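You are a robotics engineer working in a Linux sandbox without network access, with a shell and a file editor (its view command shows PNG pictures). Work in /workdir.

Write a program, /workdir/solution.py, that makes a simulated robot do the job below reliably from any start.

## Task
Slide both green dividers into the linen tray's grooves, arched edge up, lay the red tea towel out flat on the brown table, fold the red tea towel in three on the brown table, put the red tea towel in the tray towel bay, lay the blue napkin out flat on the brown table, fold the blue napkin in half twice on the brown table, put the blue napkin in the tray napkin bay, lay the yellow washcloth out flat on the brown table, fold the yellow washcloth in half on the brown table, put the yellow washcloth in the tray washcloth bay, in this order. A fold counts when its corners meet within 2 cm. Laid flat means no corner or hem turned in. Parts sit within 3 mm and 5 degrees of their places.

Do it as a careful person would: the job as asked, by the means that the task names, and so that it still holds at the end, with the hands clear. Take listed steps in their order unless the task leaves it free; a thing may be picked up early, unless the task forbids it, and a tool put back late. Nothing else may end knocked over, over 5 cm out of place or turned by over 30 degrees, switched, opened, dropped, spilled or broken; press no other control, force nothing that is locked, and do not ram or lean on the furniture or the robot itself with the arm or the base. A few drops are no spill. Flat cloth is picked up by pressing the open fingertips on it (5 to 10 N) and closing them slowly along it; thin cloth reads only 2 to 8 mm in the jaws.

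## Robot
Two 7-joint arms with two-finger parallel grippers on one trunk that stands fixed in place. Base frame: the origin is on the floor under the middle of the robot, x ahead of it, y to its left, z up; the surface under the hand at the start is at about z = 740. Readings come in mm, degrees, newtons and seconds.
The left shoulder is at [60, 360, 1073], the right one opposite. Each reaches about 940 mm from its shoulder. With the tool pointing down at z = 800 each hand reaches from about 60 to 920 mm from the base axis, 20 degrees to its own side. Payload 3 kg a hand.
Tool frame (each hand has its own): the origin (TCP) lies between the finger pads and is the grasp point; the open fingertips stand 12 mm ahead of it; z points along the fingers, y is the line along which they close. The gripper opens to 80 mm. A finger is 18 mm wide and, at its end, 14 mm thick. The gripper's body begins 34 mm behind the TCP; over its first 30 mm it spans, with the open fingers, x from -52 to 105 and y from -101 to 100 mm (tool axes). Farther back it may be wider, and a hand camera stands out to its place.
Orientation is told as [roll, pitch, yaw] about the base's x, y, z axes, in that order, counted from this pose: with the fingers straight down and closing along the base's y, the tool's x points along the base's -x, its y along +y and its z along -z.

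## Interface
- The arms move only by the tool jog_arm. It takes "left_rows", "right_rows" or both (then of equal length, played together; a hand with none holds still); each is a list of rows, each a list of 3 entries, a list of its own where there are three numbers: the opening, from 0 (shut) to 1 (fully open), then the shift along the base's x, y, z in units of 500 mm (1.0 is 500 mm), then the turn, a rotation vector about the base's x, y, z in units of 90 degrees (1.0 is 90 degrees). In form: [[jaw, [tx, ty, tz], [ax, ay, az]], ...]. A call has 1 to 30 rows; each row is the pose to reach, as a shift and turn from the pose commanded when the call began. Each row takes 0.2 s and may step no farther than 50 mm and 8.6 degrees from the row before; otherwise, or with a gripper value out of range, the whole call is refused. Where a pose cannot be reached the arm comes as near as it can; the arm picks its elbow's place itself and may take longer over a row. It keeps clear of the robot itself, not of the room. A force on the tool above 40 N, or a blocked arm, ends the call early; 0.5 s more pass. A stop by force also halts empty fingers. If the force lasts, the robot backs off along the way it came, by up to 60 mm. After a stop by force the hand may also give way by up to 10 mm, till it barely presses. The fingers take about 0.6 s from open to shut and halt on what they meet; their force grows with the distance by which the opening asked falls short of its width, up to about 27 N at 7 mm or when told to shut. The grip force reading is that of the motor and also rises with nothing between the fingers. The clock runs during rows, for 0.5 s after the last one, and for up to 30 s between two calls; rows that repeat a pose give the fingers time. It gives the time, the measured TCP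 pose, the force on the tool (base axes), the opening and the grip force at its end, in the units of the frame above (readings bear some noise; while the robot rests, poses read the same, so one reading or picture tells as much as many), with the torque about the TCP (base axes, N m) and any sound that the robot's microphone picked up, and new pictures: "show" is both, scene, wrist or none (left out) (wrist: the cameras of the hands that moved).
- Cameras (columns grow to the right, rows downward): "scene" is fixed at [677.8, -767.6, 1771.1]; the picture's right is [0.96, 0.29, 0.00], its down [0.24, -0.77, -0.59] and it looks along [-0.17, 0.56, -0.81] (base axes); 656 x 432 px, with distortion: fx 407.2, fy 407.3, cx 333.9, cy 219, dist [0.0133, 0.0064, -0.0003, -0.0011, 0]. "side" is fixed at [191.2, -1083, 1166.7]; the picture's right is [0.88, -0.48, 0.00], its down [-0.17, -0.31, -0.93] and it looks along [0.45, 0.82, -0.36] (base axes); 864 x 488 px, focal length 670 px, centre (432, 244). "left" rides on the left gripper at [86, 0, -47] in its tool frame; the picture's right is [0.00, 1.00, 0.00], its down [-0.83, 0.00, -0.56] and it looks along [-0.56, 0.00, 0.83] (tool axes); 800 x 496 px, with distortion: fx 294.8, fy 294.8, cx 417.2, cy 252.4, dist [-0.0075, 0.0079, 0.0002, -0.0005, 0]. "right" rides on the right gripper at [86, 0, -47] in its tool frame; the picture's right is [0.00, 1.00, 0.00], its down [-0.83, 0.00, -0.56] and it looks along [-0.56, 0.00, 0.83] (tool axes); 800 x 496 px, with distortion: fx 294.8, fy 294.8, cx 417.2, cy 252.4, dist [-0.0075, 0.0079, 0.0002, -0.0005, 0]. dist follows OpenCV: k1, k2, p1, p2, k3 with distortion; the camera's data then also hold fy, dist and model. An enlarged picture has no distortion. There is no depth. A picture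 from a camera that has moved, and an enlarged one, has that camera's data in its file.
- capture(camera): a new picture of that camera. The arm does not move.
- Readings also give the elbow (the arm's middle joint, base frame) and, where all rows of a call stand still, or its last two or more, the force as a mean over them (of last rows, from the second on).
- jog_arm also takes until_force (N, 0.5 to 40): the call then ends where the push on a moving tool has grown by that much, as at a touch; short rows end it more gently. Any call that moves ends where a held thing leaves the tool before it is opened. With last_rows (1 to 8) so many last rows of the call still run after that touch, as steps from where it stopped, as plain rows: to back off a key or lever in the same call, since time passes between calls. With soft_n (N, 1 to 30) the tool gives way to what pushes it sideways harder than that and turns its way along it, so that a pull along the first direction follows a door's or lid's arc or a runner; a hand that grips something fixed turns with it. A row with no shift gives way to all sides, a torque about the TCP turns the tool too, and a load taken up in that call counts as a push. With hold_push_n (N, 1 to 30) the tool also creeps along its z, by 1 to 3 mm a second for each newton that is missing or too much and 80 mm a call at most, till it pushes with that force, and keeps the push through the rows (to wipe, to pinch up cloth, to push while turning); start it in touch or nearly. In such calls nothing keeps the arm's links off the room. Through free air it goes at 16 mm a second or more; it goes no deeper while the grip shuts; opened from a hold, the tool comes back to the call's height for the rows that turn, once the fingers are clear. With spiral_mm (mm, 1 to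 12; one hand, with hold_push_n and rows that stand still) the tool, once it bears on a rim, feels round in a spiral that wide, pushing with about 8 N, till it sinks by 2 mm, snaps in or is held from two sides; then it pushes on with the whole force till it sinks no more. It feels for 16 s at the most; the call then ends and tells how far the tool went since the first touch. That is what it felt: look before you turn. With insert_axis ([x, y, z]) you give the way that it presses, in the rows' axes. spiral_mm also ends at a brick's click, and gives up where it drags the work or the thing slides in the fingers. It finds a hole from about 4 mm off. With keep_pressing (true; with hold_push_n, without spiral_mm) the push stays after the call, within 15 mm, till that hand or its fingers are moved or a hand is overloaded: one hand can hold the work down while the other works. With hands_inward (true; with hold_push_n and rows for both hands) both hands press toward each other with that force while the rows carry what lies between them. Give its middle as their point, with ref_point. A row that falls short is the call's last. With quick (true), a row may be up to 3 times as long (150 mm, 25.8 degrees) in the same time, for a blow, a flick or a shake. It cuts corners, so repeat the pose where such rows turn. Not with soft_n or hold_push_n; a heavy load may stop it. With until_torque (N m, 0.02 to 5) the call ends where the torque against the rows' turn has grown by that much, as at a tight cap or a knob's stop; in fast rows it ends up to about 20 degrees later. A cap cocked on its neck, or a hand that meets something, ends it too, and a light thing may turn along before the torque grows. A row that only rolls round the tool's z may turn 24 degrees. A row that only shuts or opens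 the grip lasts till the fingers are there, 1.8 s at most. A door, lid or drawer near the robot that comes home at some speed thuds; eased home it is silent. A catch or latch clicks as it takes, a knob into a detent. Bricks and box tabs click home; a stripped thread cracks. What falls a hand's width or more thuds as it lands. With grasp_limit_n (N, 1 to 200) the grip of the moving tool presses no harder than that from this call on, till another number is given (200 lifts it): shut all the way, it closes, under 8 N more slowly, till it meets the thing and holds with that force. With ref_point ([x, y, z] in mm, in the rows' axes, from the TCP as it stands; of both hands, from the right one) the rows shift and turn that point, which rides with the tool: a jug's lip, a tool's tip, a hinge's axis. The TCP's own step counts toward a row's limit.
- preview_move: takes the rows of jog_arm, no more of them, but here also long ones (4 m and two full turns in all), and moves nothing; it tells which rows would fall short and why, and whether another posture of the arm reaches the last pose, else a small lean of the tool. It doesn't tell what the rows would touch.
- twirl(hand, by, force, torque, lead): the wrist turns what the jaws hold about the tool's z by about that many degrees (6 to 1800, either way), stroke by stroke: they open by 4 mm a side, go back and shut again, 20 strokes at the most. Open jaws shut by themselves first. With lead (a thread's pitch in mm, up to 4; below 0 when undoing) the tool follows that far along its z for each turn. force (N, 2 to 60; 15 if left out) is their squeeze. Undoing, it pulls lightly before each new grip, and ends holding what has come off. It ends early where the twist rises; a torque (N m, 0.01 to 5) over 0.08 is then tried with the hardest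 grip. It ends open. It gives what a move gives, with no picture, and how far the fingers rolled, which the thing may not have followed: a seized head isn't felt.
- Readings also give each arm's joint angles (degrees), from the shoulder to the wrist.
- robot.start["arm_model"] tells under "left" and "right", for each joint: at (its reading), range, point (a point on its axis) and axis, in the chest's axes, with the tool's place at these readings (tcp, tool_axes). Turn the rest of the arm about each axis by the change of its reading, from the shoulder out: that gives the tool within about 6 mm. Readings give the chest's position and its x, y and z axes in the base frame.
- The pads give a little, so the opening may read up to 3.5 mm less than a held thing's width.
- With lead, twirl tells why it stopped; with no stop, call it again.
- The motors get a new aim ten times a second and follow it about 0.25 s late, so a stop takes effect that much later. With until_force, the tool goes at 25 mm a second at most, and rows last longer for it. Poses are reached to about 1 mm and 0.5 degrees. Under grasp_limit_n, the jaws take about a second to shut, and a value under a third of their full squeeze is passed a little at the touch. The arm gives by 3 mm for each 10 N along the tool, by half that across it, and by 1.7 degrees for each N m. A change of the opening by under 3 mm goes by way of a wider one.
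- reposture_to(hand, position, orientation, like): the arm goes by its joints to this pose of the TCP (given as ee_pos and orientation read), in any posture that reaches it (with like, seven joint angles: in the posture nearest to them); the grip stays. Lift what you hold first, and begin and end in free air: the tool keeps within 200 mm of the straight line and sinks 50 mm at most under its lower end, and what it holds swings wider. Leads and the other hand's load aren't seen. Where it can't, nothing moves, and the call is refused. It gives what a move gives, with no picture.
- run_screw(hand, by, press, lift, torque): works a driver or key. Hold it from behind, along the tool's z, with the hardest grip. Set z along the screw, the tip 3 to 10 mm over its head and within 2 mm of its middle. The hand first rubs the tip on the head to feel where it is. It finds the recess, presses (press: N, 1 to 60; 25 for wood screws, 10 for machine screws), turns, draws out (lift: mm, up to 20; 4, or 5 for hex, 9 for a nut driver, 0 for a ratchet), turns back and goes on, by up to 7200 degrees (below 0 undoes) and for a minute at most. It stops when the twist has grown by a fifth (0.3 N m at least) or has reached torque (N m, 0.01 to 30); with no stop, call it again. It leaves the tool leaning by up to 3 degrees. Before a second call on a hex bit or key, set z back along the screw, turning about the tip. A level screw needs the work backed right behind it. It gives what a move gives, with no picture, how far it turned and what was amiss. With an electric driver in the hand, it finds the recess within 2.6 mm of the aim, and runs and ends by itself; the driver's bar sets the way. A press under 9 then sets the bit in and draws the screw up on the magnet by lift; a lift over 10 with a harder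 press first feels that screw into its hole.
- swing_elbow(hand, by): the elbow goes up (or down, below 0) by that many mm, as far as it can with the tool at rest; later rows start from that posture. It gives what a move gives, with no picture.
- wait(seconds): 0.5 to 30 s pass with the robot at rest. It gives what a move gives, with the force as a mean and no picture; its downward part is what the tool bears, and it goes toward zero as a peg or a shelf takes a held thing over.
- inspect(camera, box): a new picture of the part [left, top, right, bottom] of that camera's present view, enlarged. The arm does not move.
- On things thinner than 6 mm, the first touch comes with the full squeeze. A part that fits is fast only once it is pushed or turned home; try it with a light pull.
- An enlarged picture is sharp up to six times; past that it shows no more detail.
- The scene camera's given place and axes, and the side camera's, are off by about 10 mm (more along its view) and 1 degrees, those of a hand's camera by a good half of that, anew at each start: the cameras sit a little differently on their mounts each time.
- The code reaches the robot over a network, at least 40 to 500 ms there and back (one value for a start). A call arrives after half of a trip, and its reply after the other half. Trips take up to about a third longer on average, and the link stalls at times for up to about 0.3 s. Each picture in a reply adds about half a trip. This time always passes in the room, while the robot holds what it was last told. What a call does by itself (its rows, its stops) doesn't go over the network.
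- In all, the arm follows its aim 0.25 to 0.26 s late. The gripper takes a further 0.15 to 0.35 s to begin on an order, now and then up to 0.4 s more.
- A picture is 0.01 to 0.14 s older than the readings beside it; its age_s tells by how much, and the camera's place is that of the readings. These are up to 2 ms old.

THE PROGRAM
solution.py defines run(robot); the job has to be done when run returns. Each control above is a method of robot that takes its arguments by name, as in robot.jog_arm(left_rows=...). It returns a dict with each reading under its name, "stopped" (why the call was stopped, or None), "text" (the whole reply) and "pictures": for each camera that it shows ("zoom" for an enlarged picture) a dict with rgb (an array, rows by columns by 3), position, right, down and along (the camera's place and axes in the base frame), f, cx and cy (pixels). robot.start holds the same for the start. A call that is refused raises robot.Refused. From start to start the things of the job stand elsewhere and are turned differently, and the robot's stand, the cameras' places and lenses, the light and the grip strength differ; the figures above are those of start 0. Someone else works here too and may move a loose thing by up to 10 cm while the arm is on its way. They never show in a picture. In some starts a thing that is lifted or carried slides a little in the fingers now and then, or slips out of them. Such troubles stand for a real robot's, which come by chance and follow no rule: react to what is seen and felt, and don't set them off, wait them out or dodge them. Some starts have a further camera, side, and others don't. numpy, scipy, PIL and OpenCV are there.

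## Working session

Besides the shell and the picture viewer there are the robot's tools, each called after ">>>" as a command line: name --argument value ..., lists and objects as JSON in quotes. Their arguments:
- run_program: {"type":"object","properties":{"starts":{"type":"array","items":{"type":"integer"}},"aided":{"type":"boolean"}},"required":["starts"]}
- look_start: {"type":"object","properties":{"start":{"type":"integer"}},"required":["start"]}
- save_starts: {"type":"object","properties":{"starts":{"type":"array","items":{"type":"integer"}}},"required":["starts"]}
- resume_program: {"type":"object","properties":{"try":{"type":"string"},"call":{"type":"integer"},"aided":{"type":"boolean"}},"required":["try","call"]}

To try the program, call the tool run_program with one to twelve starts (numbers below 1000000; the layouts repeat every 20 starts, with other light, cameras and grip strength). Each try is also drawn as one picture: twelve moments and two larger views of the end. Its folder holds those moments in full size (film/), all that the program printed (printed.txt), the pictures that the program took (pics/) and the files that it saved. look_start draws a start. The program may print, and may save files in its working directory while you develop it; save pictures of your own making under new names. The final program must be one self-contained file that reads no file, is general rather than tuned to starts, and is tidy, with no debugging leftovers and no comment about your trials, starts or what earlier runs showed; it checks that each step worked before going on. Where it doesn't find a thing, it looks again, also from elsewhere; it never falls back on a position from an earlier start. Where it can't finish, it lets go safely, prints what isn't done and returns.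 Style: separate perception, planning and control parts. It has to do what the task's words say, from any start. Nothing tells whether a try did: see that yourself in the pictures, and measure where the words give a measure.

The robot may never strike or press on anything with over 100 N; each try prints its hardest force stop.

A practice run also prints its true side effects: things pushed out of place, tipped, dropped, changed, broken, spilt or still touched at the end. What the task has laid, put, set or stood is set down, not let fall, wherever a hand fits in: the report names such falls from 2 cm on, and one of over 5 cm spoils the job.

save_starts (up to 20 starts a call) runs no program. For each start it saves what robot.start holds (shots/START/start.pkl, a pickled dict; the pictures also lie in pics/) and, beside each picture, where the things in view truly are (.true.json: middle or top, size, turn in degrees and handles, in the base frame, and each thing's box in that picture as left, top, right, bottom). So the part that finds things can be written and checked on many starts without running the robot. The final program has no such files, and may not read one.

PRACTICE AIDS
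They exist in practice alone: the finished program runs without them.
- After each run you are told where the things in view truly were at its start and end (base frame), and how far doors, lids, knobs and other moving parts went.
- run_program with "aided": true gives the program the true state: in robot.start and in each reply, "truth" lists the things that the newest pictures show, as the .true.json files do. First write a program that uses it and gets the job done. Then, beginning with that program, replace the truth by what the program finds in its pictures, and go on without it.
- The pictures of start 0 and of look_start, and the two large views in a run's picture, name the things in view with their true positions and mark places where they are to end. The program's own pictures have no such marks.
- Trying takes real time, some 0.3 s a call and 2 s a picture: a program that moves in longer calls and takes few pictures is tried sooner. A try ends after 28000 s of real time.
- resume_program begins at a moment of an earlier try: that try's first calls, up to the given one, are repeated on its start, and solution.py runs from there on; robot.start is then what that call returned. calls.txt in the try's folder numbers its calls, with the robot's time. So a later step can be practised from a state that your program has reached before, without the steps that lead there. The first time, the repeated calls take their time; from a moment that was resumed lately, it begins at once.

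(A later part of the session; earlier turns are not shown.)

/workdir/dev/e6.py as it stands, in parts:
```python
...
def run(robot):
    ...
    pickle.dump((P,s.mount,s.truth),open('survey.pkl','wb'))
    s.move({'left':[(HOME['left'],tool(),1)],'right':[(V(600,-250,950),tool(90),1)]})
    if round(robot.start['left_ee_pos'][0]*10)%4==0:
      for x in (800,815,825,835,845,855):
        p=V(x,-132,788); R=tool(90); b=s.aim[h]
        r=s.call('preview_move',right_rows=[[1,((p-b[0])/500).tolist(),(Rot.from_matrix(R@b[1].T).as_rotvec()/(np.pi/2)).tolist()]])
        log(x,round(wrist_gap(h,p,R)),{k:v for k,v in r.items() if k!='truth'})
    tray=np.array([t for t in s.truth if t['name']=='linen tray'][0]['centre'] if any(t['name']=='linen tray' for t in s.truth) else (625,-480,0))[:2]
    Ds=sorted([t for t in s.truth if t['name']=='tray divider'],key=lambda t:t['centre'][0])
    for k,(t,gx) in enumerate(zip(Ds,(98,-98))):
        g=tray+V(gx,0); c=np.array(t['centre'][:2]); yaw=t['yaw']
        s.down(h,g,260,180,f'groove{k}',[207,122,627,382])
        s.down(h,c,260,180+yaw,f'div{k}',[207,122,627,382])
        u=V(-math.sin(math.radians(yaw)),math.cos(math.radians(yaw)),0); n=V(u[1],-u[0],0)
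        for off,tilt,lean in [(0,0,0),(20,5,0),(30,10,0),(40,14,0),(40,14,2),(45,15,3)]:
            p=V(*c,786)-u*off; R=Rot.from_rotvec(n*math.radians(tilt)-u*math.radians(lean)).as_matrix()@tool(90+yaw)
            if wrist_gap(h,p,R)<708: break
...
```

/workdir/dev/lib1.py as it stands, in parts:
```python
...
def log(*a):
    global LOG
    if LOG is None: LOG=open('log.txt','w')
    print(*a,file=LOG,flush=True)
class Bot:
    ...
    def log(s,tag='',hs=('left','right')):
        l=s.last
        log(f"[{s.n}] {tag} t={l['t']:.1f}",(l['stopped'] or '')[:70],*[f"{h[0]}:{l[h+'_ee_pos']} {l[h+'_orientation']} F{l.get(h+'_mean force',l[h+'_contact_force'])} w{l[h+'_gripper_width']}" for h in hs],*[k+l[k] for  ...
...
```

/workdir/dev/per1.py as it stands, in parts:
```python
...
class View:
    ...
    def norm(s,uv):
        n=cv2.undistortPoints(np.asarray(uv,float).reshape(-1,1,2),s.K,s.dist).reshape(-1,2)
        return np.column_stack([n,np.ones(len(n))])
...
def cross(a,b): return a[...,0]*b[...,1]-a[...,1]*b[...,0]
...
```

View /workdir/v/a.png

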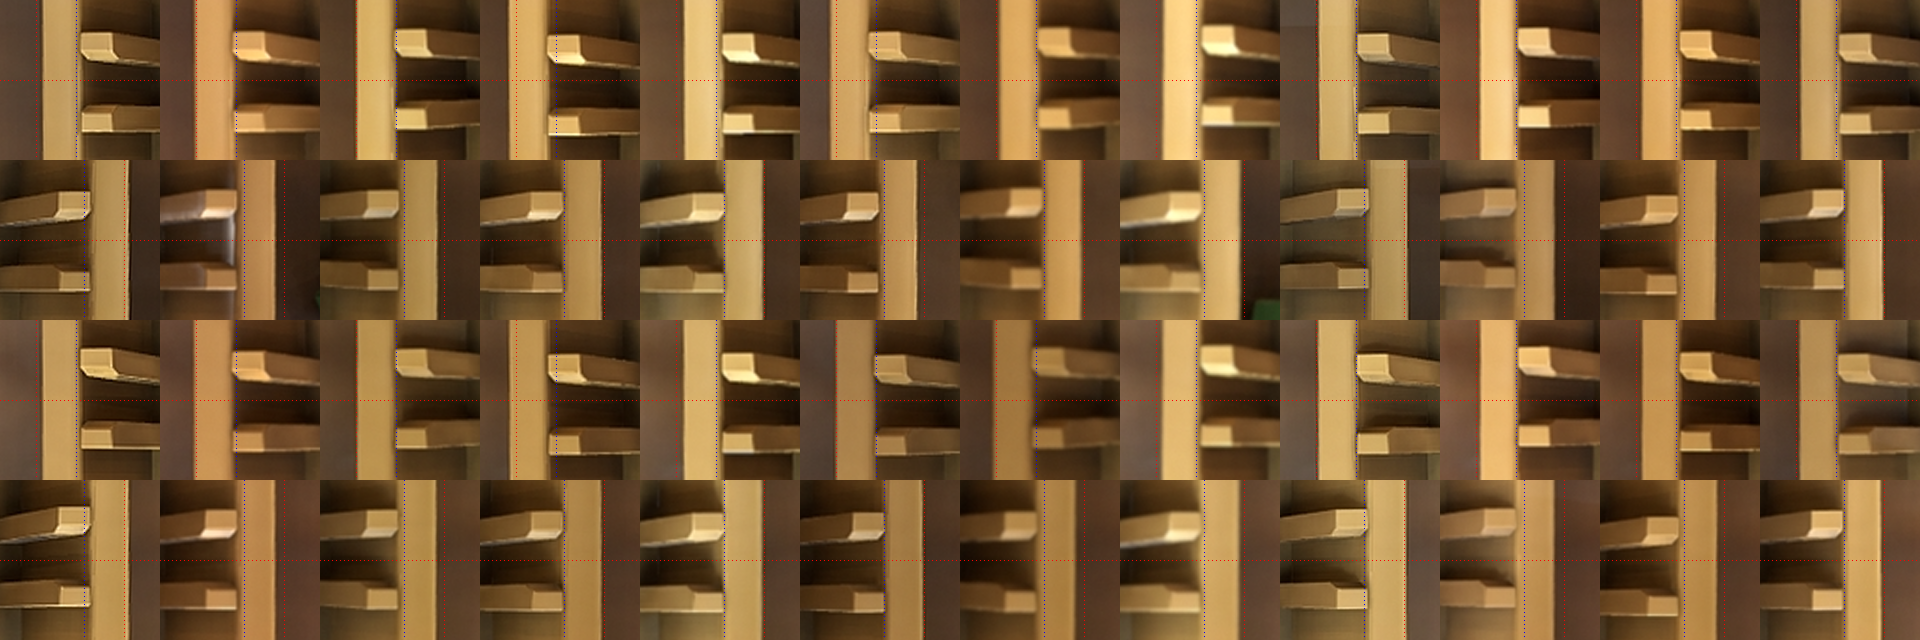

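```bash
mkdir -p /workdir/src && cd /workdir/src && cat > a_base.py <<'E'
"""Fits the linen tray's two dividers, then spreads, folds and stows three cloths.

Lengths are in mm, angles in degrees, places in the robot's base frame. The parts:
geometry, perception (pictures to poses and outlines), planning (poses and outlines to
grasps and paths), control (the arms) and the job that ties them together.
"""
import itertools
import math
from collections import namedtuple

import cv2
import numpy as np
from scipy import ndimage
from scipy.optimize import least_squares
from scipy.spatial.transform import Rotation

# The robot.
HANDS = ("left", "right")
SHOULDER = {"left": (60.0, 360.0, 1073.0), "right": (60.0, -360.0, 1073.0)}
ARM_LENGTH = 719.0                     # shoulder to wrist, stretched
WRIST_BACK, WRIST_ASIDE = 207.0, 88.0  # the wrist, from the TCP
FINGERTIP = 12.3                       # ahead of the TCP
FULL_OPENING = 80.0
CAMERA_AT = np.array([86.0, 0.0, -47.0])
CAMERA_ALONG = np.array([-0.559, 0.0, 0.829])
NOMINAL_TABLE = 740.0

# The tray and its dividers.
TRAY_LENGTH, TRAY_WIDTH = 580.0, 313.0
TRAY_RIM, TRAY_FLOOR = 45.0, 8.0       # above the table
GROOVE_AT, RIB_OUTSIDE = 98.0, 12.4    # from the tray's middle, from the groove's middle
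BAY_PITCH = 191.5
DIVIDER_THICK, DIVIDER_LENGTH, DIVIDER_HEIGHT = 10.0, 292.0, 52.0
ARCH_RUN, ARCH_RISE = 34.0, 15.0
REST_LENGTH, REST_WIDTH = 180.0, 80.0


class Unfinished(Exception):
    """A step could not be brought to its end."""


# ======================================================================================
# Geometry
# ======================================================================================

UP = np.array([0.0, 0.0, 1.0])
Pose = namedtuple("Pose", "at axes")


def vec(*values):
    return np.array(values, float)


def size(v):
    return float(np.linalg.norm(v))


def unit(v):
    return np.asarray(v, float) / max(size(v), 1e-9)


def lifted(xy, z):
    """The point or points with these x and y at height z."""
    xy = np.asarray(xy, float)[..., :2]
    return np.concatenate([xy, np.full(xy.shape[:-1] + (1,), float(z))], axis=-1)


def heading(v):
    return math.degrees(math.atan2(v[1], v[0]))


def toward(angle):
    return vec(math.cos(math.radians(angle)), math.sin(math.radians(angle)))


def left_of(v):
    return vec(-v[1], v[0])


def cross2(a, b):
    return a[..., 0] * b[..., 1] - a[..., 1] * b[..., 0]


def turn(axis, angle):
    return Rotation.from_rotvec(unit(axis) * math.radians(angle)).as_matrix()


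def angle_of(rotation):
    return math.degrees(Rotation.from_matrix(rotation).magnitude())


def tool(yaw=0.0, pitch=0.0, roll=0.0):
    """The tool's axes for an orientation as the robot tells it."""
    return (Rotation.from_euler("xyz", [roll, pitch, yaw], degrees=True).as_matrix()
            @ np.diag([-1.0, 1.0, -1.0]))

E
cat > b_camera.py <<'E'

# ======================================================================================
# Perception: cameras
# ======================================================================================

class View:
    """A hand camera's picture with its geometry, corrected by the camera's mount error."""

    def __init__(self, picture, mount=np.zeros(6)):
        self.rgb = picture["rgb"]
        u, _, vt = np.linalg.svd(
            np.column_stack([picture["right"], picture["down"], picture["along"]]))
        self.at = np.array(picture["position"], float) + u @ vt @ mount[:3]
        self.axes = u @ vt @ Rotation.from_rotvec(mount[3:]).as_matrix()
        self.matrix = np.array([[picture["f"], 0, picture["cx"]],
                                [0, picture.get("fy", picture["f"]), picture["cy"]],
                                [0, 0, 1]], float)
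        self.dist = np.array(picture.get("dist", np.zeros(5)), float)

    def slopes(self, points):
        """Where points lie on the image plane at unit distance."""
        local = (np.asarray(points, float) - self.at) @ self.axes
        return local[..., :2] / np.maximum(local[..., 2:], 1e-3)

    def slopes_of_pixels(self, pixels):
        pixels = np.asarray(pixels, float).reshape(-1, 1, 2)
        return cv2.undistortPoints(pixels, self.matrix, self.dist).reshape(-1, 2)

    def pixels(self, slopes):
        x, y = np.moveaxis(np.clip(slopes, -2.5, 2.5), -1, 0)
        k1, k2, p1, p2, k3 = self.dist
        r2 = x * x + y * y
        gain = 1 + r2 * (k1 + r2 * (k2 + r2 * k3))
        bent = np.stack([x * gain + 2 * p1 * x * y + p2 * (r2 + 2 * x * x),
                         y * gain + 2 * p2 * x * y + p1 * (r2 + 2 * y * y)], -1)
        return bent * np.diag(self.matrix)[:2] + self.matrix[:2, 2]

    def sees(self, slopes):
        """True where the picture shows the room: within its frame and off the open fingers."""
        pixels = self.pixels(slopes)
        framed = ((pixels > 2) & (pixels < vec(*self.rgb.shape[1::-1]) - 3)).all(-1)
        fingers = (slopes[..., 1] > 0.25) & (abs(slopes[..., 0]) > 0.3) | (slopes[..., 1] > 0.7)
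        return framed & ~fingers

    def rays(self, slopes):
        return lifted(slopes, 1) @ self.axes.T

    def on_level(self, slopes, z):
        """Where the rays through image points meet the level z."""
        rays = self.rays(slopes)
        return self.at[:2] + rays[..., :2] * (z - self.at[2]) / np.minimum(rays[..., 2:], -0.05)

    def colours(self, points):
        """The colours at a 2-D array of points, and where they are valid."""
        slopes = self.slopes(points)
        pixels = self.pixels(slopes).astype(np.float32)
        rgb = cv2.remap(self.rgb, pixels[..., 0], pixels[..., 1], cv2.INTER_CUBIC)
        return rgb, self.sees(slopes)


class Plan:
    """A view redrawn as a map of one level; rows run along x and columns along y."""

    def __init__(self, view, centre, half, z, cell=1.0):
        self.origin, self.cell = np.asarray(centre, float)[:2] - half, cell
        steps = cell * np.arange(int(2 * half / cell))
        self.xy = self.origin + np.stack(np.meshgrid(steps, steps, indexing="ij"), -1)
        self.rgb, self.seen = view.colours(lifted(self.xy, z))

    def place(self, pixels):
        return self.origin + self.cell * np.asarray(pixels, float)[..., ::-1]

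    def pixel(self, xy):
        return ((np.asarray(xy, float) - self.origin) / self.cell)[..., ::-1]


def morph(mask, operation, radius):
    disk = cv2.getStructuringElement(cv2.MORPH_ELLIPSE, (2 * radius + 1,) * 2)
    return cv2.morphologyEx(mask.astype(np.uint8), operation, disk) > 0


def contours(mask):
    found = cv2.findContours(mask.astype(np.uint8), cv2.RETR_EXTERNAL, cv2.CHAIN_APPROX_NONE)[0]
    return [contour[:, 0] for contour in found]


def match_features(views, centre):
    """Rows of (view, other view, image point, other image point) that show the same spot."""
    sift = cv2.SIFT_create(1500, contrastThreshold=0.008)
    features = []
    for view in views:
        plan = Plan(view, centre, 420, NOMINAL_TABLE + 5)
        spots, marks = sift.detectAndCompute(cv2.cvtColor(plan.rgb, cv2.COLOR_RGB2GRAY),
                                             morph(plan.seen, cv2.MORPH_ERODE, 8).astype(np.uint8))
        xy = plan.place(np.reshape([spot.pt for spot in spots], (-1, 2)))
        features.append((xy, marks, view.slopes(lifted(xy, NOMINAL_TABLE + 5))))
    rows = []
    for (i, a), (j, b) in itertools.combinations(enumerate(features), 2):
        if min(len(a[0]), len(b[0])) < 2:
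            continue
        near = np.linalg.norm(a[0][:, None] - b[0][None], axis=2) < 45
        for pair in cv2.BFMatcher().knnMatch(a[1], b[1], k=2, mask=near.astype(np.uint8)):
            if len(pair) == 2 and pair[0].distance < min(260, 0.7 * pair[1].distance):
                rows.append((i, j, *a[2][pair[0].queryIdx], *b[2][pair[0].trainIdx]))
    return np.reshape(rows, (-1, 6))


def calibrate(pictures, centre):
    """The mount error under which one camera's rays meet best, and the heights they meet at."""
    views = [View(picture) for picture in pictures]
    matches = match_features(views, centre)
    if len(matches) < 40:
        return None, None
    i, j = matches[:, :2].astype(int).T
    axes, places = np.array([v.axes for v in views]), np.array([v.at for v in views])

    def meet(mount):
        at = places + axes @ mount[:3]
        turned = axes @ Rotation.from_rotvec(mount[3:]).as_matrix()
        a = np.einsum("nij,nj->ni", turned[i], lifted(matches[:, 2:4], 1))
        b = np.einsum("nij,nj->ni", turned[j], lifted(matches[:, 4:6], 1))
        normal, base = np.cross(a, b), at[j] - at[i]
        sine = np.linalg.norm(normal, axis=1)
        depth = (np.cross(base, b) * normal).sum(1) / sine ** 2
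        return (base * normal).sum(1) / sine, at[i, 2] + a[:, 2] * depth, sine

    usual = vec(5, 5, 10, 0.01, 0.01, 0.01)
    mount = np.zeros(6)
    for scale in (4, 1.5, 0.5):
        mount = least_squares(lambda m: np.r_[meet(m)[0], 0.5 * m / usual], mount,
                              loss="cauchy", f_scale=scale, x_scale=usual).x
    gaps, heights, sine = meet(mount)
    return mount, heights[(abs(gaps) < 1) & (sine > 0.2)]


def table_height(heights):
    """The level near the nominal one at which most matched spots lie."""
    levels = NOMINAL_TABLE + np.arange(-25, 25, 0.5)
    level = levels[np.argmax((abs(heights[:, None] - levels) < 2).sum(0))]
    return float(np.median(heights[abs(heights - level) < 3]))

E
cat > c_rigid.py <<'E'

# ======================================================================================
# Perception: table, tray and dividers
# ======================================================================================

def table_edge(view, z, axis, span, across):
    """Where, within span along an axis, the table's straight edge runs across it."""
    along, beside = np.arange(*span), np.arange(*across, 2.0)
    grid = np.stack(np.meshgrid(along, beside, indexing="ij"), -1)
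    rgb, seen = view.colours(lifted(grid[..., ::-1] if axis else grid, z))
    tone = np.log(rgb.astype(np.float32) + 8)
    step = np.linalg.norm(ndimage.gaussian_filter(tone, (1.5, 1.5, 0), order=(1, 0, 0)), axis=-1)
    step = np.where(morph(seen, cv2.MORPH_ERODE, 5), np.minimum(step, 0.08), 0)
    return float(along[np.argmax(np.quantile(step, 0.35, axis=1) + step.mean(1))])


class Tray:
    """The tray's middle and the heading of its length, from towel bay to washcloth bay."""

    def __init__(self, middle, angle):
        self.middle, self.angle = np.asarray(middle, float), angle
        self.along, self.across = toward(angle), toward(angle + 90)

    def place(self, local):
        return self.middle + np.asarray(local, float) @ np.array([self.along, self.across])

    def groove(self, side):
        return self.place((side * GROOVE_AT, 0))

    def bay(self, index):
        return self.place(((index - 1) * BAY_PITCH, 0))


def tray_edges(ribs):
    """Spots on the rim's edges in the tray's frame, each with the way into the bright wood."""
    rows = []
    for side in (-1, 1):
        rows += [(a, side * TRAY_WIDTH / 2, 0, -side) for a in np.linspace(-280, 280, 41)]
        rows += [(side * TRAY_LENGTH / 2, b, -side, 0) for b in np.linspace(-145, 145, 21)]
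    if ribs:
        for groove, flank, end in itertools.product((-1, 1), repeat=3):
            rows += [(groove * GROOVE_AT + flank * RIB_OUTSIDE, end * b, -flank, 0)
                     for b in np.linspace(140.5, 143, 4)]
    return np.array(rows).reshape(-1, 2, 2).transpose(1, 0, 2)


def woodiness(rgb):
    red, green, blue = np.moveaxis(rgb.astype(np.float32), -1, 0)
    return np.log(np.maximum(red + green - blue, 0) + 20)


def search_tray(view, rim_z):
    """The tray's rough pose, by sliding its rim over the whole view."""
    cell, margin = 3.0, 112
    plan = Plan(view, view.at, 260 + cell * margin, rim_z, cell)
    tone, valid = woodiness(plan.rgb), morph(plan.seen, cv2.MORPH_ERODE, 4)
    slope = [valid * np.clip(ndimage.gaussian_filter(tone, 1.3, order=order), -0.1, 0.1)
             for order in ((1, 0), (0, 1))]
    spots, ways = tray_edges(ribs=False)
    count, best = len(tone) - 2 * margin, (-np.inf, None)
    for angle in np.arange(-90, 90, 1.5):
        frame = Tray((0, 0), angle)
        votes = np.zeros((count, count), np.float32)
        cells = np.round(frame.place(spots) / cell).astype(int) + margin
        for (i, j), way in zip(cells, frame.place(ways)):
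            window = np.s_[i:i + count, j:j + count]
            votes += way[0] * slope[0][window] + way[1] * slope[1][window]
        if votes.max() > best[0]:
            i, j = np.unravel_index(votes.argmax(), votes.shape)
            best = (votes.max(), Tray(plan.xy[i + margin, j + margin], angle))
    return best[1]


def fit_tray(view, rim_z, tray):
    """The pose refined on the edges of rim and ribs, or None where they are not there."""
    for reach, ribs in ((9, False), (5, True), (2.5, True)):
        spots, ways = tray_edges(ribs)
        frame, steps = Tray((0, 0), tray.angle), np.arange(-reach - 1, reach + 1.1, 0.25)
        at, ways = tray.place(spots), frame.place(ways)
        rgb, seen = view.colours(lifted(at[:, None] + steps[:, None] * ways[:, None], rim_z))
        slope = ndimage.gaussian_filter1d(woodiness(rgb), 2.5, axis=1, order=1)[:, 4:-4] * 4
        seen = seen.all(1)
        found = seen & (slope.max(1) > 0.05)
        if found.sum() < 20:
            return None
        offset = steps[4:-4][slope.argmax(1)][found]
        effect = np.column_stack([ways, cross2(at - tray.middle, ways) / 200])[found]
        change = least_squares(lambda c: np.r_[effect @ c - offset, 0.1 * c], np.zeros(3),
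                               loss="cauchy", f_scale=reach / 3).x
        tray = Tray(tray.middle + change[:2], tray.angle + math.degrees(change[2] / 200))
    return tray if (abs(effect @ change - offset) < 1.8).sum() > 0.6 * seen.sum() else None


def orient_tray(view, floor_z, tray):
    """The same tray, headed toward the end bay with the longer label: WASHCLOTH."""
    grid = np.stack(np.meshgrid(np.arange(-60.0, 60), np.arange(-110.0, 110), indexing="ij"), -1)
    spread = []
    for side in (-1, 1):
        rgb, seen = view.colours(lifted(tray.place(grid + (side * BAY_PITCH, 0)), floor_z))
        tone = woodiness(rgb)
        ink = (ndimage.grey_closing(tone, (11, 11)) - tone > 0.2) & morph(seen, cv2.MORPH_ERODE, 6)
        spread.append(np.quantile(abs(grid[ink][:, 1]), 0.8) if ink.sum() > 100 else 55)
    return tray if spread[1] >= spread[0] else Tray(tray.middle, tray.angle + 180)


def divider_corners():
    """The divider's corners about its middle: x through its thickness, y along it, z to the arch."""
    y, z = DIVIDER_LENGTH / 2, DIVIDER_HEIGHT / 2
    profile = ((y, -z), (y, z - ARCH_RISE), (y - ARCH_RUN, z))
    return np.array([(face * DIVIDER_THICK / 2, end * a, b)
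                     for face in (-1, 1) for end in (-1, 1) for a, b in profile])


class GreenShapes:
    """The green regions of a view and their outlines."""

    def __init__(self, view):
        self.view = view
        red, green, blue = np.moveaxis(cv2.blur(view.rgb.astype(np.float32), (3, 3)) + 6, -1, 0)
        mask = (green > 1.22 * red) & (green > 1.08 * blue) & (green > 20)
        self.mask = morph(mask, cv2.MORPH_OPEN, 1)
        self.outlines = [view.slopes_of_pixels(c) for c in contours(self.mask) if len(c) > 60]
        points = np.vstack([outline[::4] for outline in self.outlines] + [np.zeros((0, 2))])
        self.points = points[view.sees(points) & view.sees(points + (0, 0.01))]

    def patches(self, z):
        """The middle and the heading of each long green region, were it at height z."""
        for outline in self.outlines:
            xy = self.view.on_level(outline, z)
            (x, y), sides, angle = cv2.minAreaRect(xy.astype(np.float32))
            if 80 < max(sides) < 500:
                yield vec(x, y), angle + (0 if sides[0] > sides[1] else 90)

    def gaps(self, pose):
        """How far each outline point lies outside the silhouette of a divider so posed."""
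        corners = self.view.slopes(pose.at + divider_corners() @ pose.axes.T)
        hull = corners[cv2.convexHull(corners.astype(np.float32), returnPoints=False)[:, 0]]
        sides = np.roll(hull, -1, 0) - hull
        sides /= np.maximum(np.linalg.norm(sides, axis=1, keepdims=True), 1e-9)
        outside = cross2(self.points[:, None] - hull, sides).max(1)
        return outside * ((pose.at - self.view.at) @ self.view.axes[:, 2])

    def cover(self, pose):
        """The share of a divider so posed that the picture shows as green."""
        grid = itertools.product((0,), np.linspace(-135, 135, 19), np.linspace(-20, 12, 4))
        slopes = self.view.slopes(pose.at + np.array(list(grid)) @ pose.axes.T)
        pixels = np.round(self.view.pixels(slopes[self.view.sees(slopes)])).astype(int)
        return self.mask[pixels[:, 1], pixels[:, 0]].sum() / len(slopes)


def divider_guesses(shapes, z):
    """Poses, standing or lying, that would explain a long straight piece of green outline."""
    for outline in shapes.outlines:
        xy = shapes.view.on_level(outline, z).astype(np.float32)
        polygon = cv2.approxPolyDP(xy, 4, True)[:, 0].astype(float)
        if cross2(polygon, np.roll(polygon, -1, 0)).sum() < 0:
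            polygon = polygon[::-1]
        for a, b in zip(polygon, np.roll(polygon, -1, 0)):
            if size(b - a) < 100:
                continue
            along = lifted(unit(b - a), 0)
            inward = np.cross(UP, along)
            for arch, inset in ((UP, 5), (-UP, 5), (inward, 26), (-inward, 26)):
                yield Pose(lifted((a + b) / 2, z) + inset * inward,
                           np.column_stack([np.cross(along, arch), along, arch]))


def fit_divider(all_shapes, pose):
    """The pose refined on the green outlines, with how much outline it explains."""
    def moved(change):
        return Pose(pose.at + change[:3],
                    pose.axes @ Rotation.from_rotvec(change[3:] / (140, 25, 140)).as_matrix())

    def gaps(change):
        return np.concatenate([shapes.gaps(moved(change)) for shapes in all_shapes])

    change = np.zeros(6)
    for scale in (5, 1.5, 0.5):
        change = least_squares(lambda c: np.r_[gaps(c), 0.01 * c], change, loss="arctan",
                               f_scale=scale, diff_step=None, max_nfev=20).x
    cover = min(shapes.cover(moved(change)) for shapes in all_shapes)
    return moved(change), np.exp(-(gaps(change) / 0.7) ** 2).sum() * (cover > 0.7)


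def find_dividers(views, z):
    """The poses of the dividers that all these views show, the clearest first."""
    all_shapes = [GreenShapes(view) for view in views]
    fits = [fit_divider(all_shapes, guess) for guess in divider_guesses(all_shapes[0], z)]
    found = []
    for pose, support in sorted(fits, key=lambda fit: -fit[1]):
        fresh = sum((abs(shapes.gaps(pose)) < 1.2).sum() for shapes in all_shapes)
        if support > 0 and fresh > 70 * len(views):
            found.append(pose)
            for shapes in all_shapes:
                shapes.points = shapes.points[shapes.gaps(pose) > 2.5]
    return found

E
cd .. && cat > dev/t.py <<'E'
import pickle,time
for f in ('a_base','b_camera','c_rigid'): exec(open(f'src/{f}.py').read())
for st in (0,2,4,5,7,8,9,10,13,16,18,6):
    P,M,T=pickle.load(open(f'runs/007_start{st}/survey.pkl','rb')); t0=time.time()
    ml,hl=calibrate(P['left'],(540,250)); mr,hr=calibrate(P['right'],(600,-400)); t1=time.time()
    z=table_height(hl); vl=View(P['left'][-1],ml); vr=View(P['right'][-1],mr)
    near=table_edge(vl,z,0,(200,420),(-100,500)); wall=table_edge(vl,z,1,(520,760),(near+20,near+400))
    tr=search_tray(vr,z+45); t2=time.time(); tr=fit_tray(vr,z+45,tr); tr=orient_tray(vr,z+8,tr)
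    out=[]
    for k in (0,1):
        pic,m,xy,yaw,T=pickle.load(open(f'runs/007_start{st}/groove{k}.pkl','rb'))
        t=fit_tray(View(pic,mr),z+45,tr); out+=[np.round(t.groove(1-2*k)-xy,1),round(t.angle,2)]
    print(st,len(hl),len(hr),round(z,1),round(table_height(hr),1),near,wall,np.round(tr.middle,1),round(tr.angle,2),*out,'t %.1f %.1f'%(t1-t0,t2-t1),[np.round(p) for p,a in GreenShapes(vr).patches(z+40)])
E
python3 dev/t.py
```

```text
0 642 991 740.3 748.2 296.0 634.0 [ 625.2 -478.2] 0.12 [0.4 1.3] 0.01 [-0.7  1.3] 0.07 t 4.0 1.4 [array([ 825., -245.]), array([ 777., -252.]), array([801., -60.])]
2 765 1097 741.4 748.2 297.0 628.0 [ 626.1 -480.1] 0.1 [ 0.2 -1.3] 0.12 [ 0.1 -1.4] 0.12 t 4.2 1.5 [array([ 700., -145.])]
4 1144 1321 740.6 748.0 246.0 682.0 [ 574.5 -430.8] -0.02 [-0.2 -0.9] -0.06 [-0.3 -0.5] -0.02 t 4.2 1.6 [array([774., -19.]), array([727., -82.])]
5 914 1164 740.7 748.4 297.0 630.0 [ 625.9 -480.5] 0.23 [ 0.8 -1. ] 0.11 [ 0.6 -1.1] 0.11 t 4.4 1.5 [array([ 812., -237.]), array([805., -45.])]
7 790 1457 740.5 747.7 298.0 635.0 [ 626.  -478.4] 0.06 [0.6 1.1] 0.02 [0.6 0.3] 0.01 t 4.5 1.6 [array([ 823., -236.]), array([800., -47.])]
8 801 1198 741.0 747.9 299.0 630.0 [ 625.2 -480.8] 0.04 [ 0.5 -1.6] -0.07 [ 0.8 -0.2] 0.11 t 4.6 1.5 [array([ 658., -146.]), array([ 614., -162.])]
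9 929 975 740.6 747.6 297.0 631.0 [ 624.6 -479. ] 0.04 [-0.5  0. ] 0.01 [-0.2 -1.5] -0.19 t 4.2 1.6 [array([771., -69.]), array([ 699., -131.])]
10 902 1069 740.4 747.6 297.0 633.0 [ 625.1 -478.9] -0.27 [-0.5  0.9] -0.34 [-0.4  0.6] -0.35 t 4.1 2.0 [array([825., -70.]), array([ 791., -270.]), array([ 765., -156.])]
13 916 1497 740.3 748.2 248.0 679.0 [ 575.7 -429.6] 0.29 [0.2 0.6] 0.25 [0.3 0.4] 0.25 t 4.6 1.6 [array([733., -94.]), array([689., -85.])]
16 709 1170 740.4 747.8 296.0 630.0 [ 626.2 -480.5] -0.1 [-0.6  0.4] -0.01 [-0.7 -2.1] -0.04 t 4.5 1.4 [array([ 732., -149.])]
18 822 1173 740.2 747.8 297.0 633.0 [ 625.4 -479.4] -0.21 [0.5 0.9] -0.26 [ 0.9 -1.3] -0.26 t 4.6 1.6 [array([ 726., -143.]), array([ 683., -123.])]
6 783 1389 741.1 748.0 296.0 631.0 [ 626.3 -478.8] 0.23 [0.3 0.3] 0.23 [ 0.4 -0.2] 0.17 t 4.6 1.5 [array([ 826., -249.]), array([775., -74.])]
```

```bash
cd /workdir && cat > dev/t.py <<'E'
import pickle,time
for f in ('a_base','b_camera','c_rigid'): exec(open(f'src/{f}.py').read())
np.set_printoptions(precision=1,suppress=True)
D=[]
for st in (0,2,4,5,7,8,9,10,13,16,18,6):
    P,M,T=pickle.load(open(f'runs/007_start{st}/survey.pkl','rb')); m=M['right']
    pic,m,xy,yaw,T=pickle.load(open(f'runs/007_start{st}/div0.pkl','rb'))
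    g=pickle.load(open(f'runs/007_start{st}/groove0.pkl','rb'))
    tr=fit_tray(View(g[0],m),785.5,Tray(g[2]-(98,0),0))
    t0=time.time(); vs=[View(pic,m),View(P['right'][3],m)]
    F=find_dividers(vs[:1],785)
    Ds=sorted([t for t in T if t['name']=='tray divider'],key=lambda t:t['centre'][0])
    print(st,'%.1fs'%(time.time()-t0),'groove dy %.1f'%(tr.groove(1)-g[2])[1])
    for p in F:
        t=min(Ds,key=lambda t:size(p.at-t['centre'])); a=toward(t['yaw']); e=p.at-t['centre']
        print('   ',Ds.index(t),vec(e[:2]@a,e[:2]@left_of(a),e[2]),'yaw %.1f'%((heading(p.axes[:,0])-t['yaw']+90)%180-90),p.axes[:,2]*57.3)
    D.append((GreenShapes(vs[0]),Ds))
# profile fit
def res(x):
    global ARCH_RUN,ARCH_RISE,DIVIDER_THICK
    ARCH_RUN,ARCH_RISE,DIVIDER_THICK=x[:3]; out=[]
    for k,(sh,Ds) in enumerate(D):
        gs=[]
        for j,t in enumerate(Ds):
            c=x[3+8*k+4*j:7+8*k+4*j]; gs.append(sh.gaps(Pose(np.array(t['centre'])+c[:3],turn(UP,t['yaw']+c[3]))))
        out.append(np.minimum(*gs))
    return np.concatenate(out+[0.3*x[3:]])
r=least_squares(res,np.r_[34,15,10,np.zeros(96)],loss='cauchy',f_scale=0.5); print(r.x[:3],np.median(abs(r.fun))); print(r.x[3:].reshape(-1,8))
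E
python3 dev/t.py
```

```text
0 1.4s groove dy 1.3
    0 [0.4 1.  0.1] yaw -0.4 [ 0.1 -0.4 57.3]
    1 [0.6 3.9 0.1] yaw -0.6 [-2.   2.3 57.2]
2 1.4s groove dy -1.3
    0 [-0.1 -2.9  9.7] yaw 0.3 [ 1.1 -0.6 57.3]
    1 [ -8.1 -44.9  61. ] yaw -0.0 [  9.6   3.7 -56.4]
4 1.6s groove dy -1.0
    0 [0.6 1.2 5.5] yaw -0.2 [-0.7 -1.1 57.3]
    1 [ 0.2 -1.5 -1.5] yaw -0.1 [-1.4 -0.3 57.3]
5 1.4s groove dy -1.0
    0 [ 0.5 -1.4  1.5] yaw 0.6 [ 0.3 -0.5 57.3]
    1 [ -1.6 -12.6  26.5] yaw 0.6 [-6.7  1.4 56.9]
7 1.3s groove dy 0.3
    0 [ 0.8 -1.9 -0.5] yaw 0.2 [-0.4 -2.  57.3]
    1 [ 0.2 -5.9  0.4] yaw 0.8 [-1.2 -5.5 57. ]
8 1.2s groove dy -1.7
    0 [ 0.7 -7.3 11.5] yaw -0.3 [ 0.3  0.7 57.3]
    1 [-0.  -3.3  0.7] yaw -0.1 [-1.3 -2.  57.3]
9 1.7s groove dy 0.0
    0 [-0.7  4.3  6.9] yaw -0.3 [ 0.9  0.8 57.3]
    1 [-14.8  48.7  85.1] yaw -0.4 [-6.7  5.3 56.7]
10 1.4s groove dy 0.9
    0 [  1.1 -18.8  31.3] yaw 0.0 [ 1.5 -0.4 57.3]
    1 [-0.1  1.5 -1.8] yaw -0.1 [-2.1  1.9 57.2]
13 1.3s groove dy 0.7
    0 [-0.3 -9.2 15.3] yaw -0.2 [ 1.6 -0.8 57.3]
    1 [ -9.6 -36.1  66.9] yaw -0.3 [-5.7  3.5 56.9]
16 1.3s groove dy -0.8
    0 [-0.9  3.   5. ] yaw -0.5 [ 1.3  0.4 57.3]
    1 [ -5.2 -28.8  43.7] yaw -0.6 [ 11.7  -0.6 -56.1]
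18 1.5s groove dy -1.7
    0 [ 0.7 -2.  -2.2] yaw -0.1 [-0.5 -1.5 57.3]
    1 [ 1.6 -1.9 -2.6] yaw 0.2 [-3.3 -0.  57.2]
6 1.4s groove dy 0.3
    0 [ 0.7 -2.2 -0.5] yaw 0.5 [-0.1 -1.6 57.3]
    1 [ 0.9  0.8 -0.6] yaw 0.5 [-1.9 -0.2 57.3]
[32.6 16.2  8. ] 0.20649447992221318
[[  2.4 -23.   45.5  -0.4   0.5   1.    1.5  -0.4]
 [ -7.7  19.1  39.5   0.3  -0.   -1.   -0.    0.2]
 [  1.3  28.7  53.9  -0.2  -1.3  -4.8   6.9  -0.2]
 [  1.3  20.9  40.8   0.6   0.5  -0.9   2.4   0.6]
 [  6.8 -29.4  59.4   0.3  -0.2   1.4   2.4   0.2]
 [ -7.9  27.9  57.7  -0.4   0.4  -1.5   2.3  -0.3]
 [ 10.   28.2  57.9  -0.3  -0.6  -0.9   0.   -0.3]
 [  5.6  24.   45.9   0.   -0.3  -0.4  -0.6   0.1]
 [  0.5   2.   22.5  -0.2  -0.2   0.2   2.2  -0.2]
 [ -8.2  17.4  33.2  -0.5  -0.1  -0.7  -1.4  -0.5]
 [ 12.2  20.   41.2  -0.1   1.1  -0.7  -1.6  -0. ]
 [ 11.6 -30.   54.5   0.6   0.5   0.5   1.3   0.6]]
```

```bash
cd /workdir && cat > dev/t.py <<'E'
import pickle,time
for f in ('a_base','b_camera','c_rigid'): exec(open(f'src/{f}.py').read())
np.set_printoptions(precision=1,suppress=True)
D=[]; ims=[]
for st in (0,2,4,5,7,8,9,10,13,16,18,6):
    pic,m,xy,yaw,T=pickle.load(open(f'runs/007_start{st}/div0.pkl','rb'))
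    Ds=sorted([t for t in T if t['name']=='tray divider'],key=lambda t:t['centre'][0])
    v=View(pic,m); sh=GreenShapes(v); D.append((sh,Ds))
    px=v.pixels(v.slopes(np.array(Ds[0]['centre'])+vec(*toward(Ds[0]['yaw']+90)*130,10))).astype(int)
    im=cv2.resize(v.rgb[px[1]-135:px[1]+25,px[0]-50:px[0]+55],None,fx=3,fy=3,interpolation=cv2.INTER_CUBIC)
    for q in v.pixels(sh.points): cv2.circle(im,tuple(np.round((q-px+(50,135))*3+1).astype(int)),1,(255,0,0),-1)
    ims.append(im)
cv2.imwrite('v/a.png',np.vstack([np.hstack(ims[:6]),np.hstack(ims[6:])])[:,:,::-1])
def res(x):
    global ARCH_RUN,ARCH_RISE
    ARCH_RUN,ARCH_RISE=x[:2]; out=[]
    for k,(sh,Ds) in enumerate(D):
        gs=[]
        for j,t in enumerate(Ds):
            c=x[2+9*k+4*j:6+9*k+4*j]; gs.append(sh.gaps(Pose(np.array(t['centre'])+c[:3],turn(UP,t['yaw']+c[3]))))
        out.append(np.minimum(*gs)-x[10+9*k])
    return np.concatenate(out+[0.3*x[2:]])
r=least_squares(res,np.r_[34,15,np.zeros(108)],loss='soft_l1',f_scale=0.5); print(r.x[:2],np.median(abs(r.fun))); print(r.x[2:].reshape(-1,9))
E
python3 dev/t.py
```

```text
[37.  14.4] 0.34313351481133414
[[  0.4   1.4   1.7  -0.4   0.8   0.8  -1.   -0.4  -0.5]
 [  0.1  -2.    0.9   0.2   0.1  -0.9  -1.2   0.2  -0.8]
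 [  0.2  -1.   -0.3  -0.2   0.5  -1.2  -3.3  -0.1  -0.2]
 [  6.4 -42.9  81.6   0.7   0.8  -0.8   5.1   0.6  -2. ]
 [  0.7   0.6   0.2   0.3   0.6   0.6  -3.8   0.3  -0.1]
 [  1.2  -1.7   1.6  -0.3   0.9  -1.3  -2.3  -0.3  -0.2]
 [ -0.8  -0.8   0.9  -0.3  -0.3  -1.2  -4.1  -0.3  -0.3]
 [  5.1  22.   42.    0.   -0.4  -0.4  -0.6   0.1  -1. ]
 [ -0.8   0.8   2.9  -0.2  -0.1   0.    1.   -0.2  -0.8]
 [-16.6  38.1  72.   -0.6   0.3  -0.6   0.3  -0.6  -1.9]
 [ 14.6  24.1  50.1  -0.1   1.   -0.6  -0.9  -0.   -1.2]
 [  0.8  -0.3   0.6   0.6   1.    0.7  -3.1   0.6  -0.2]]
```

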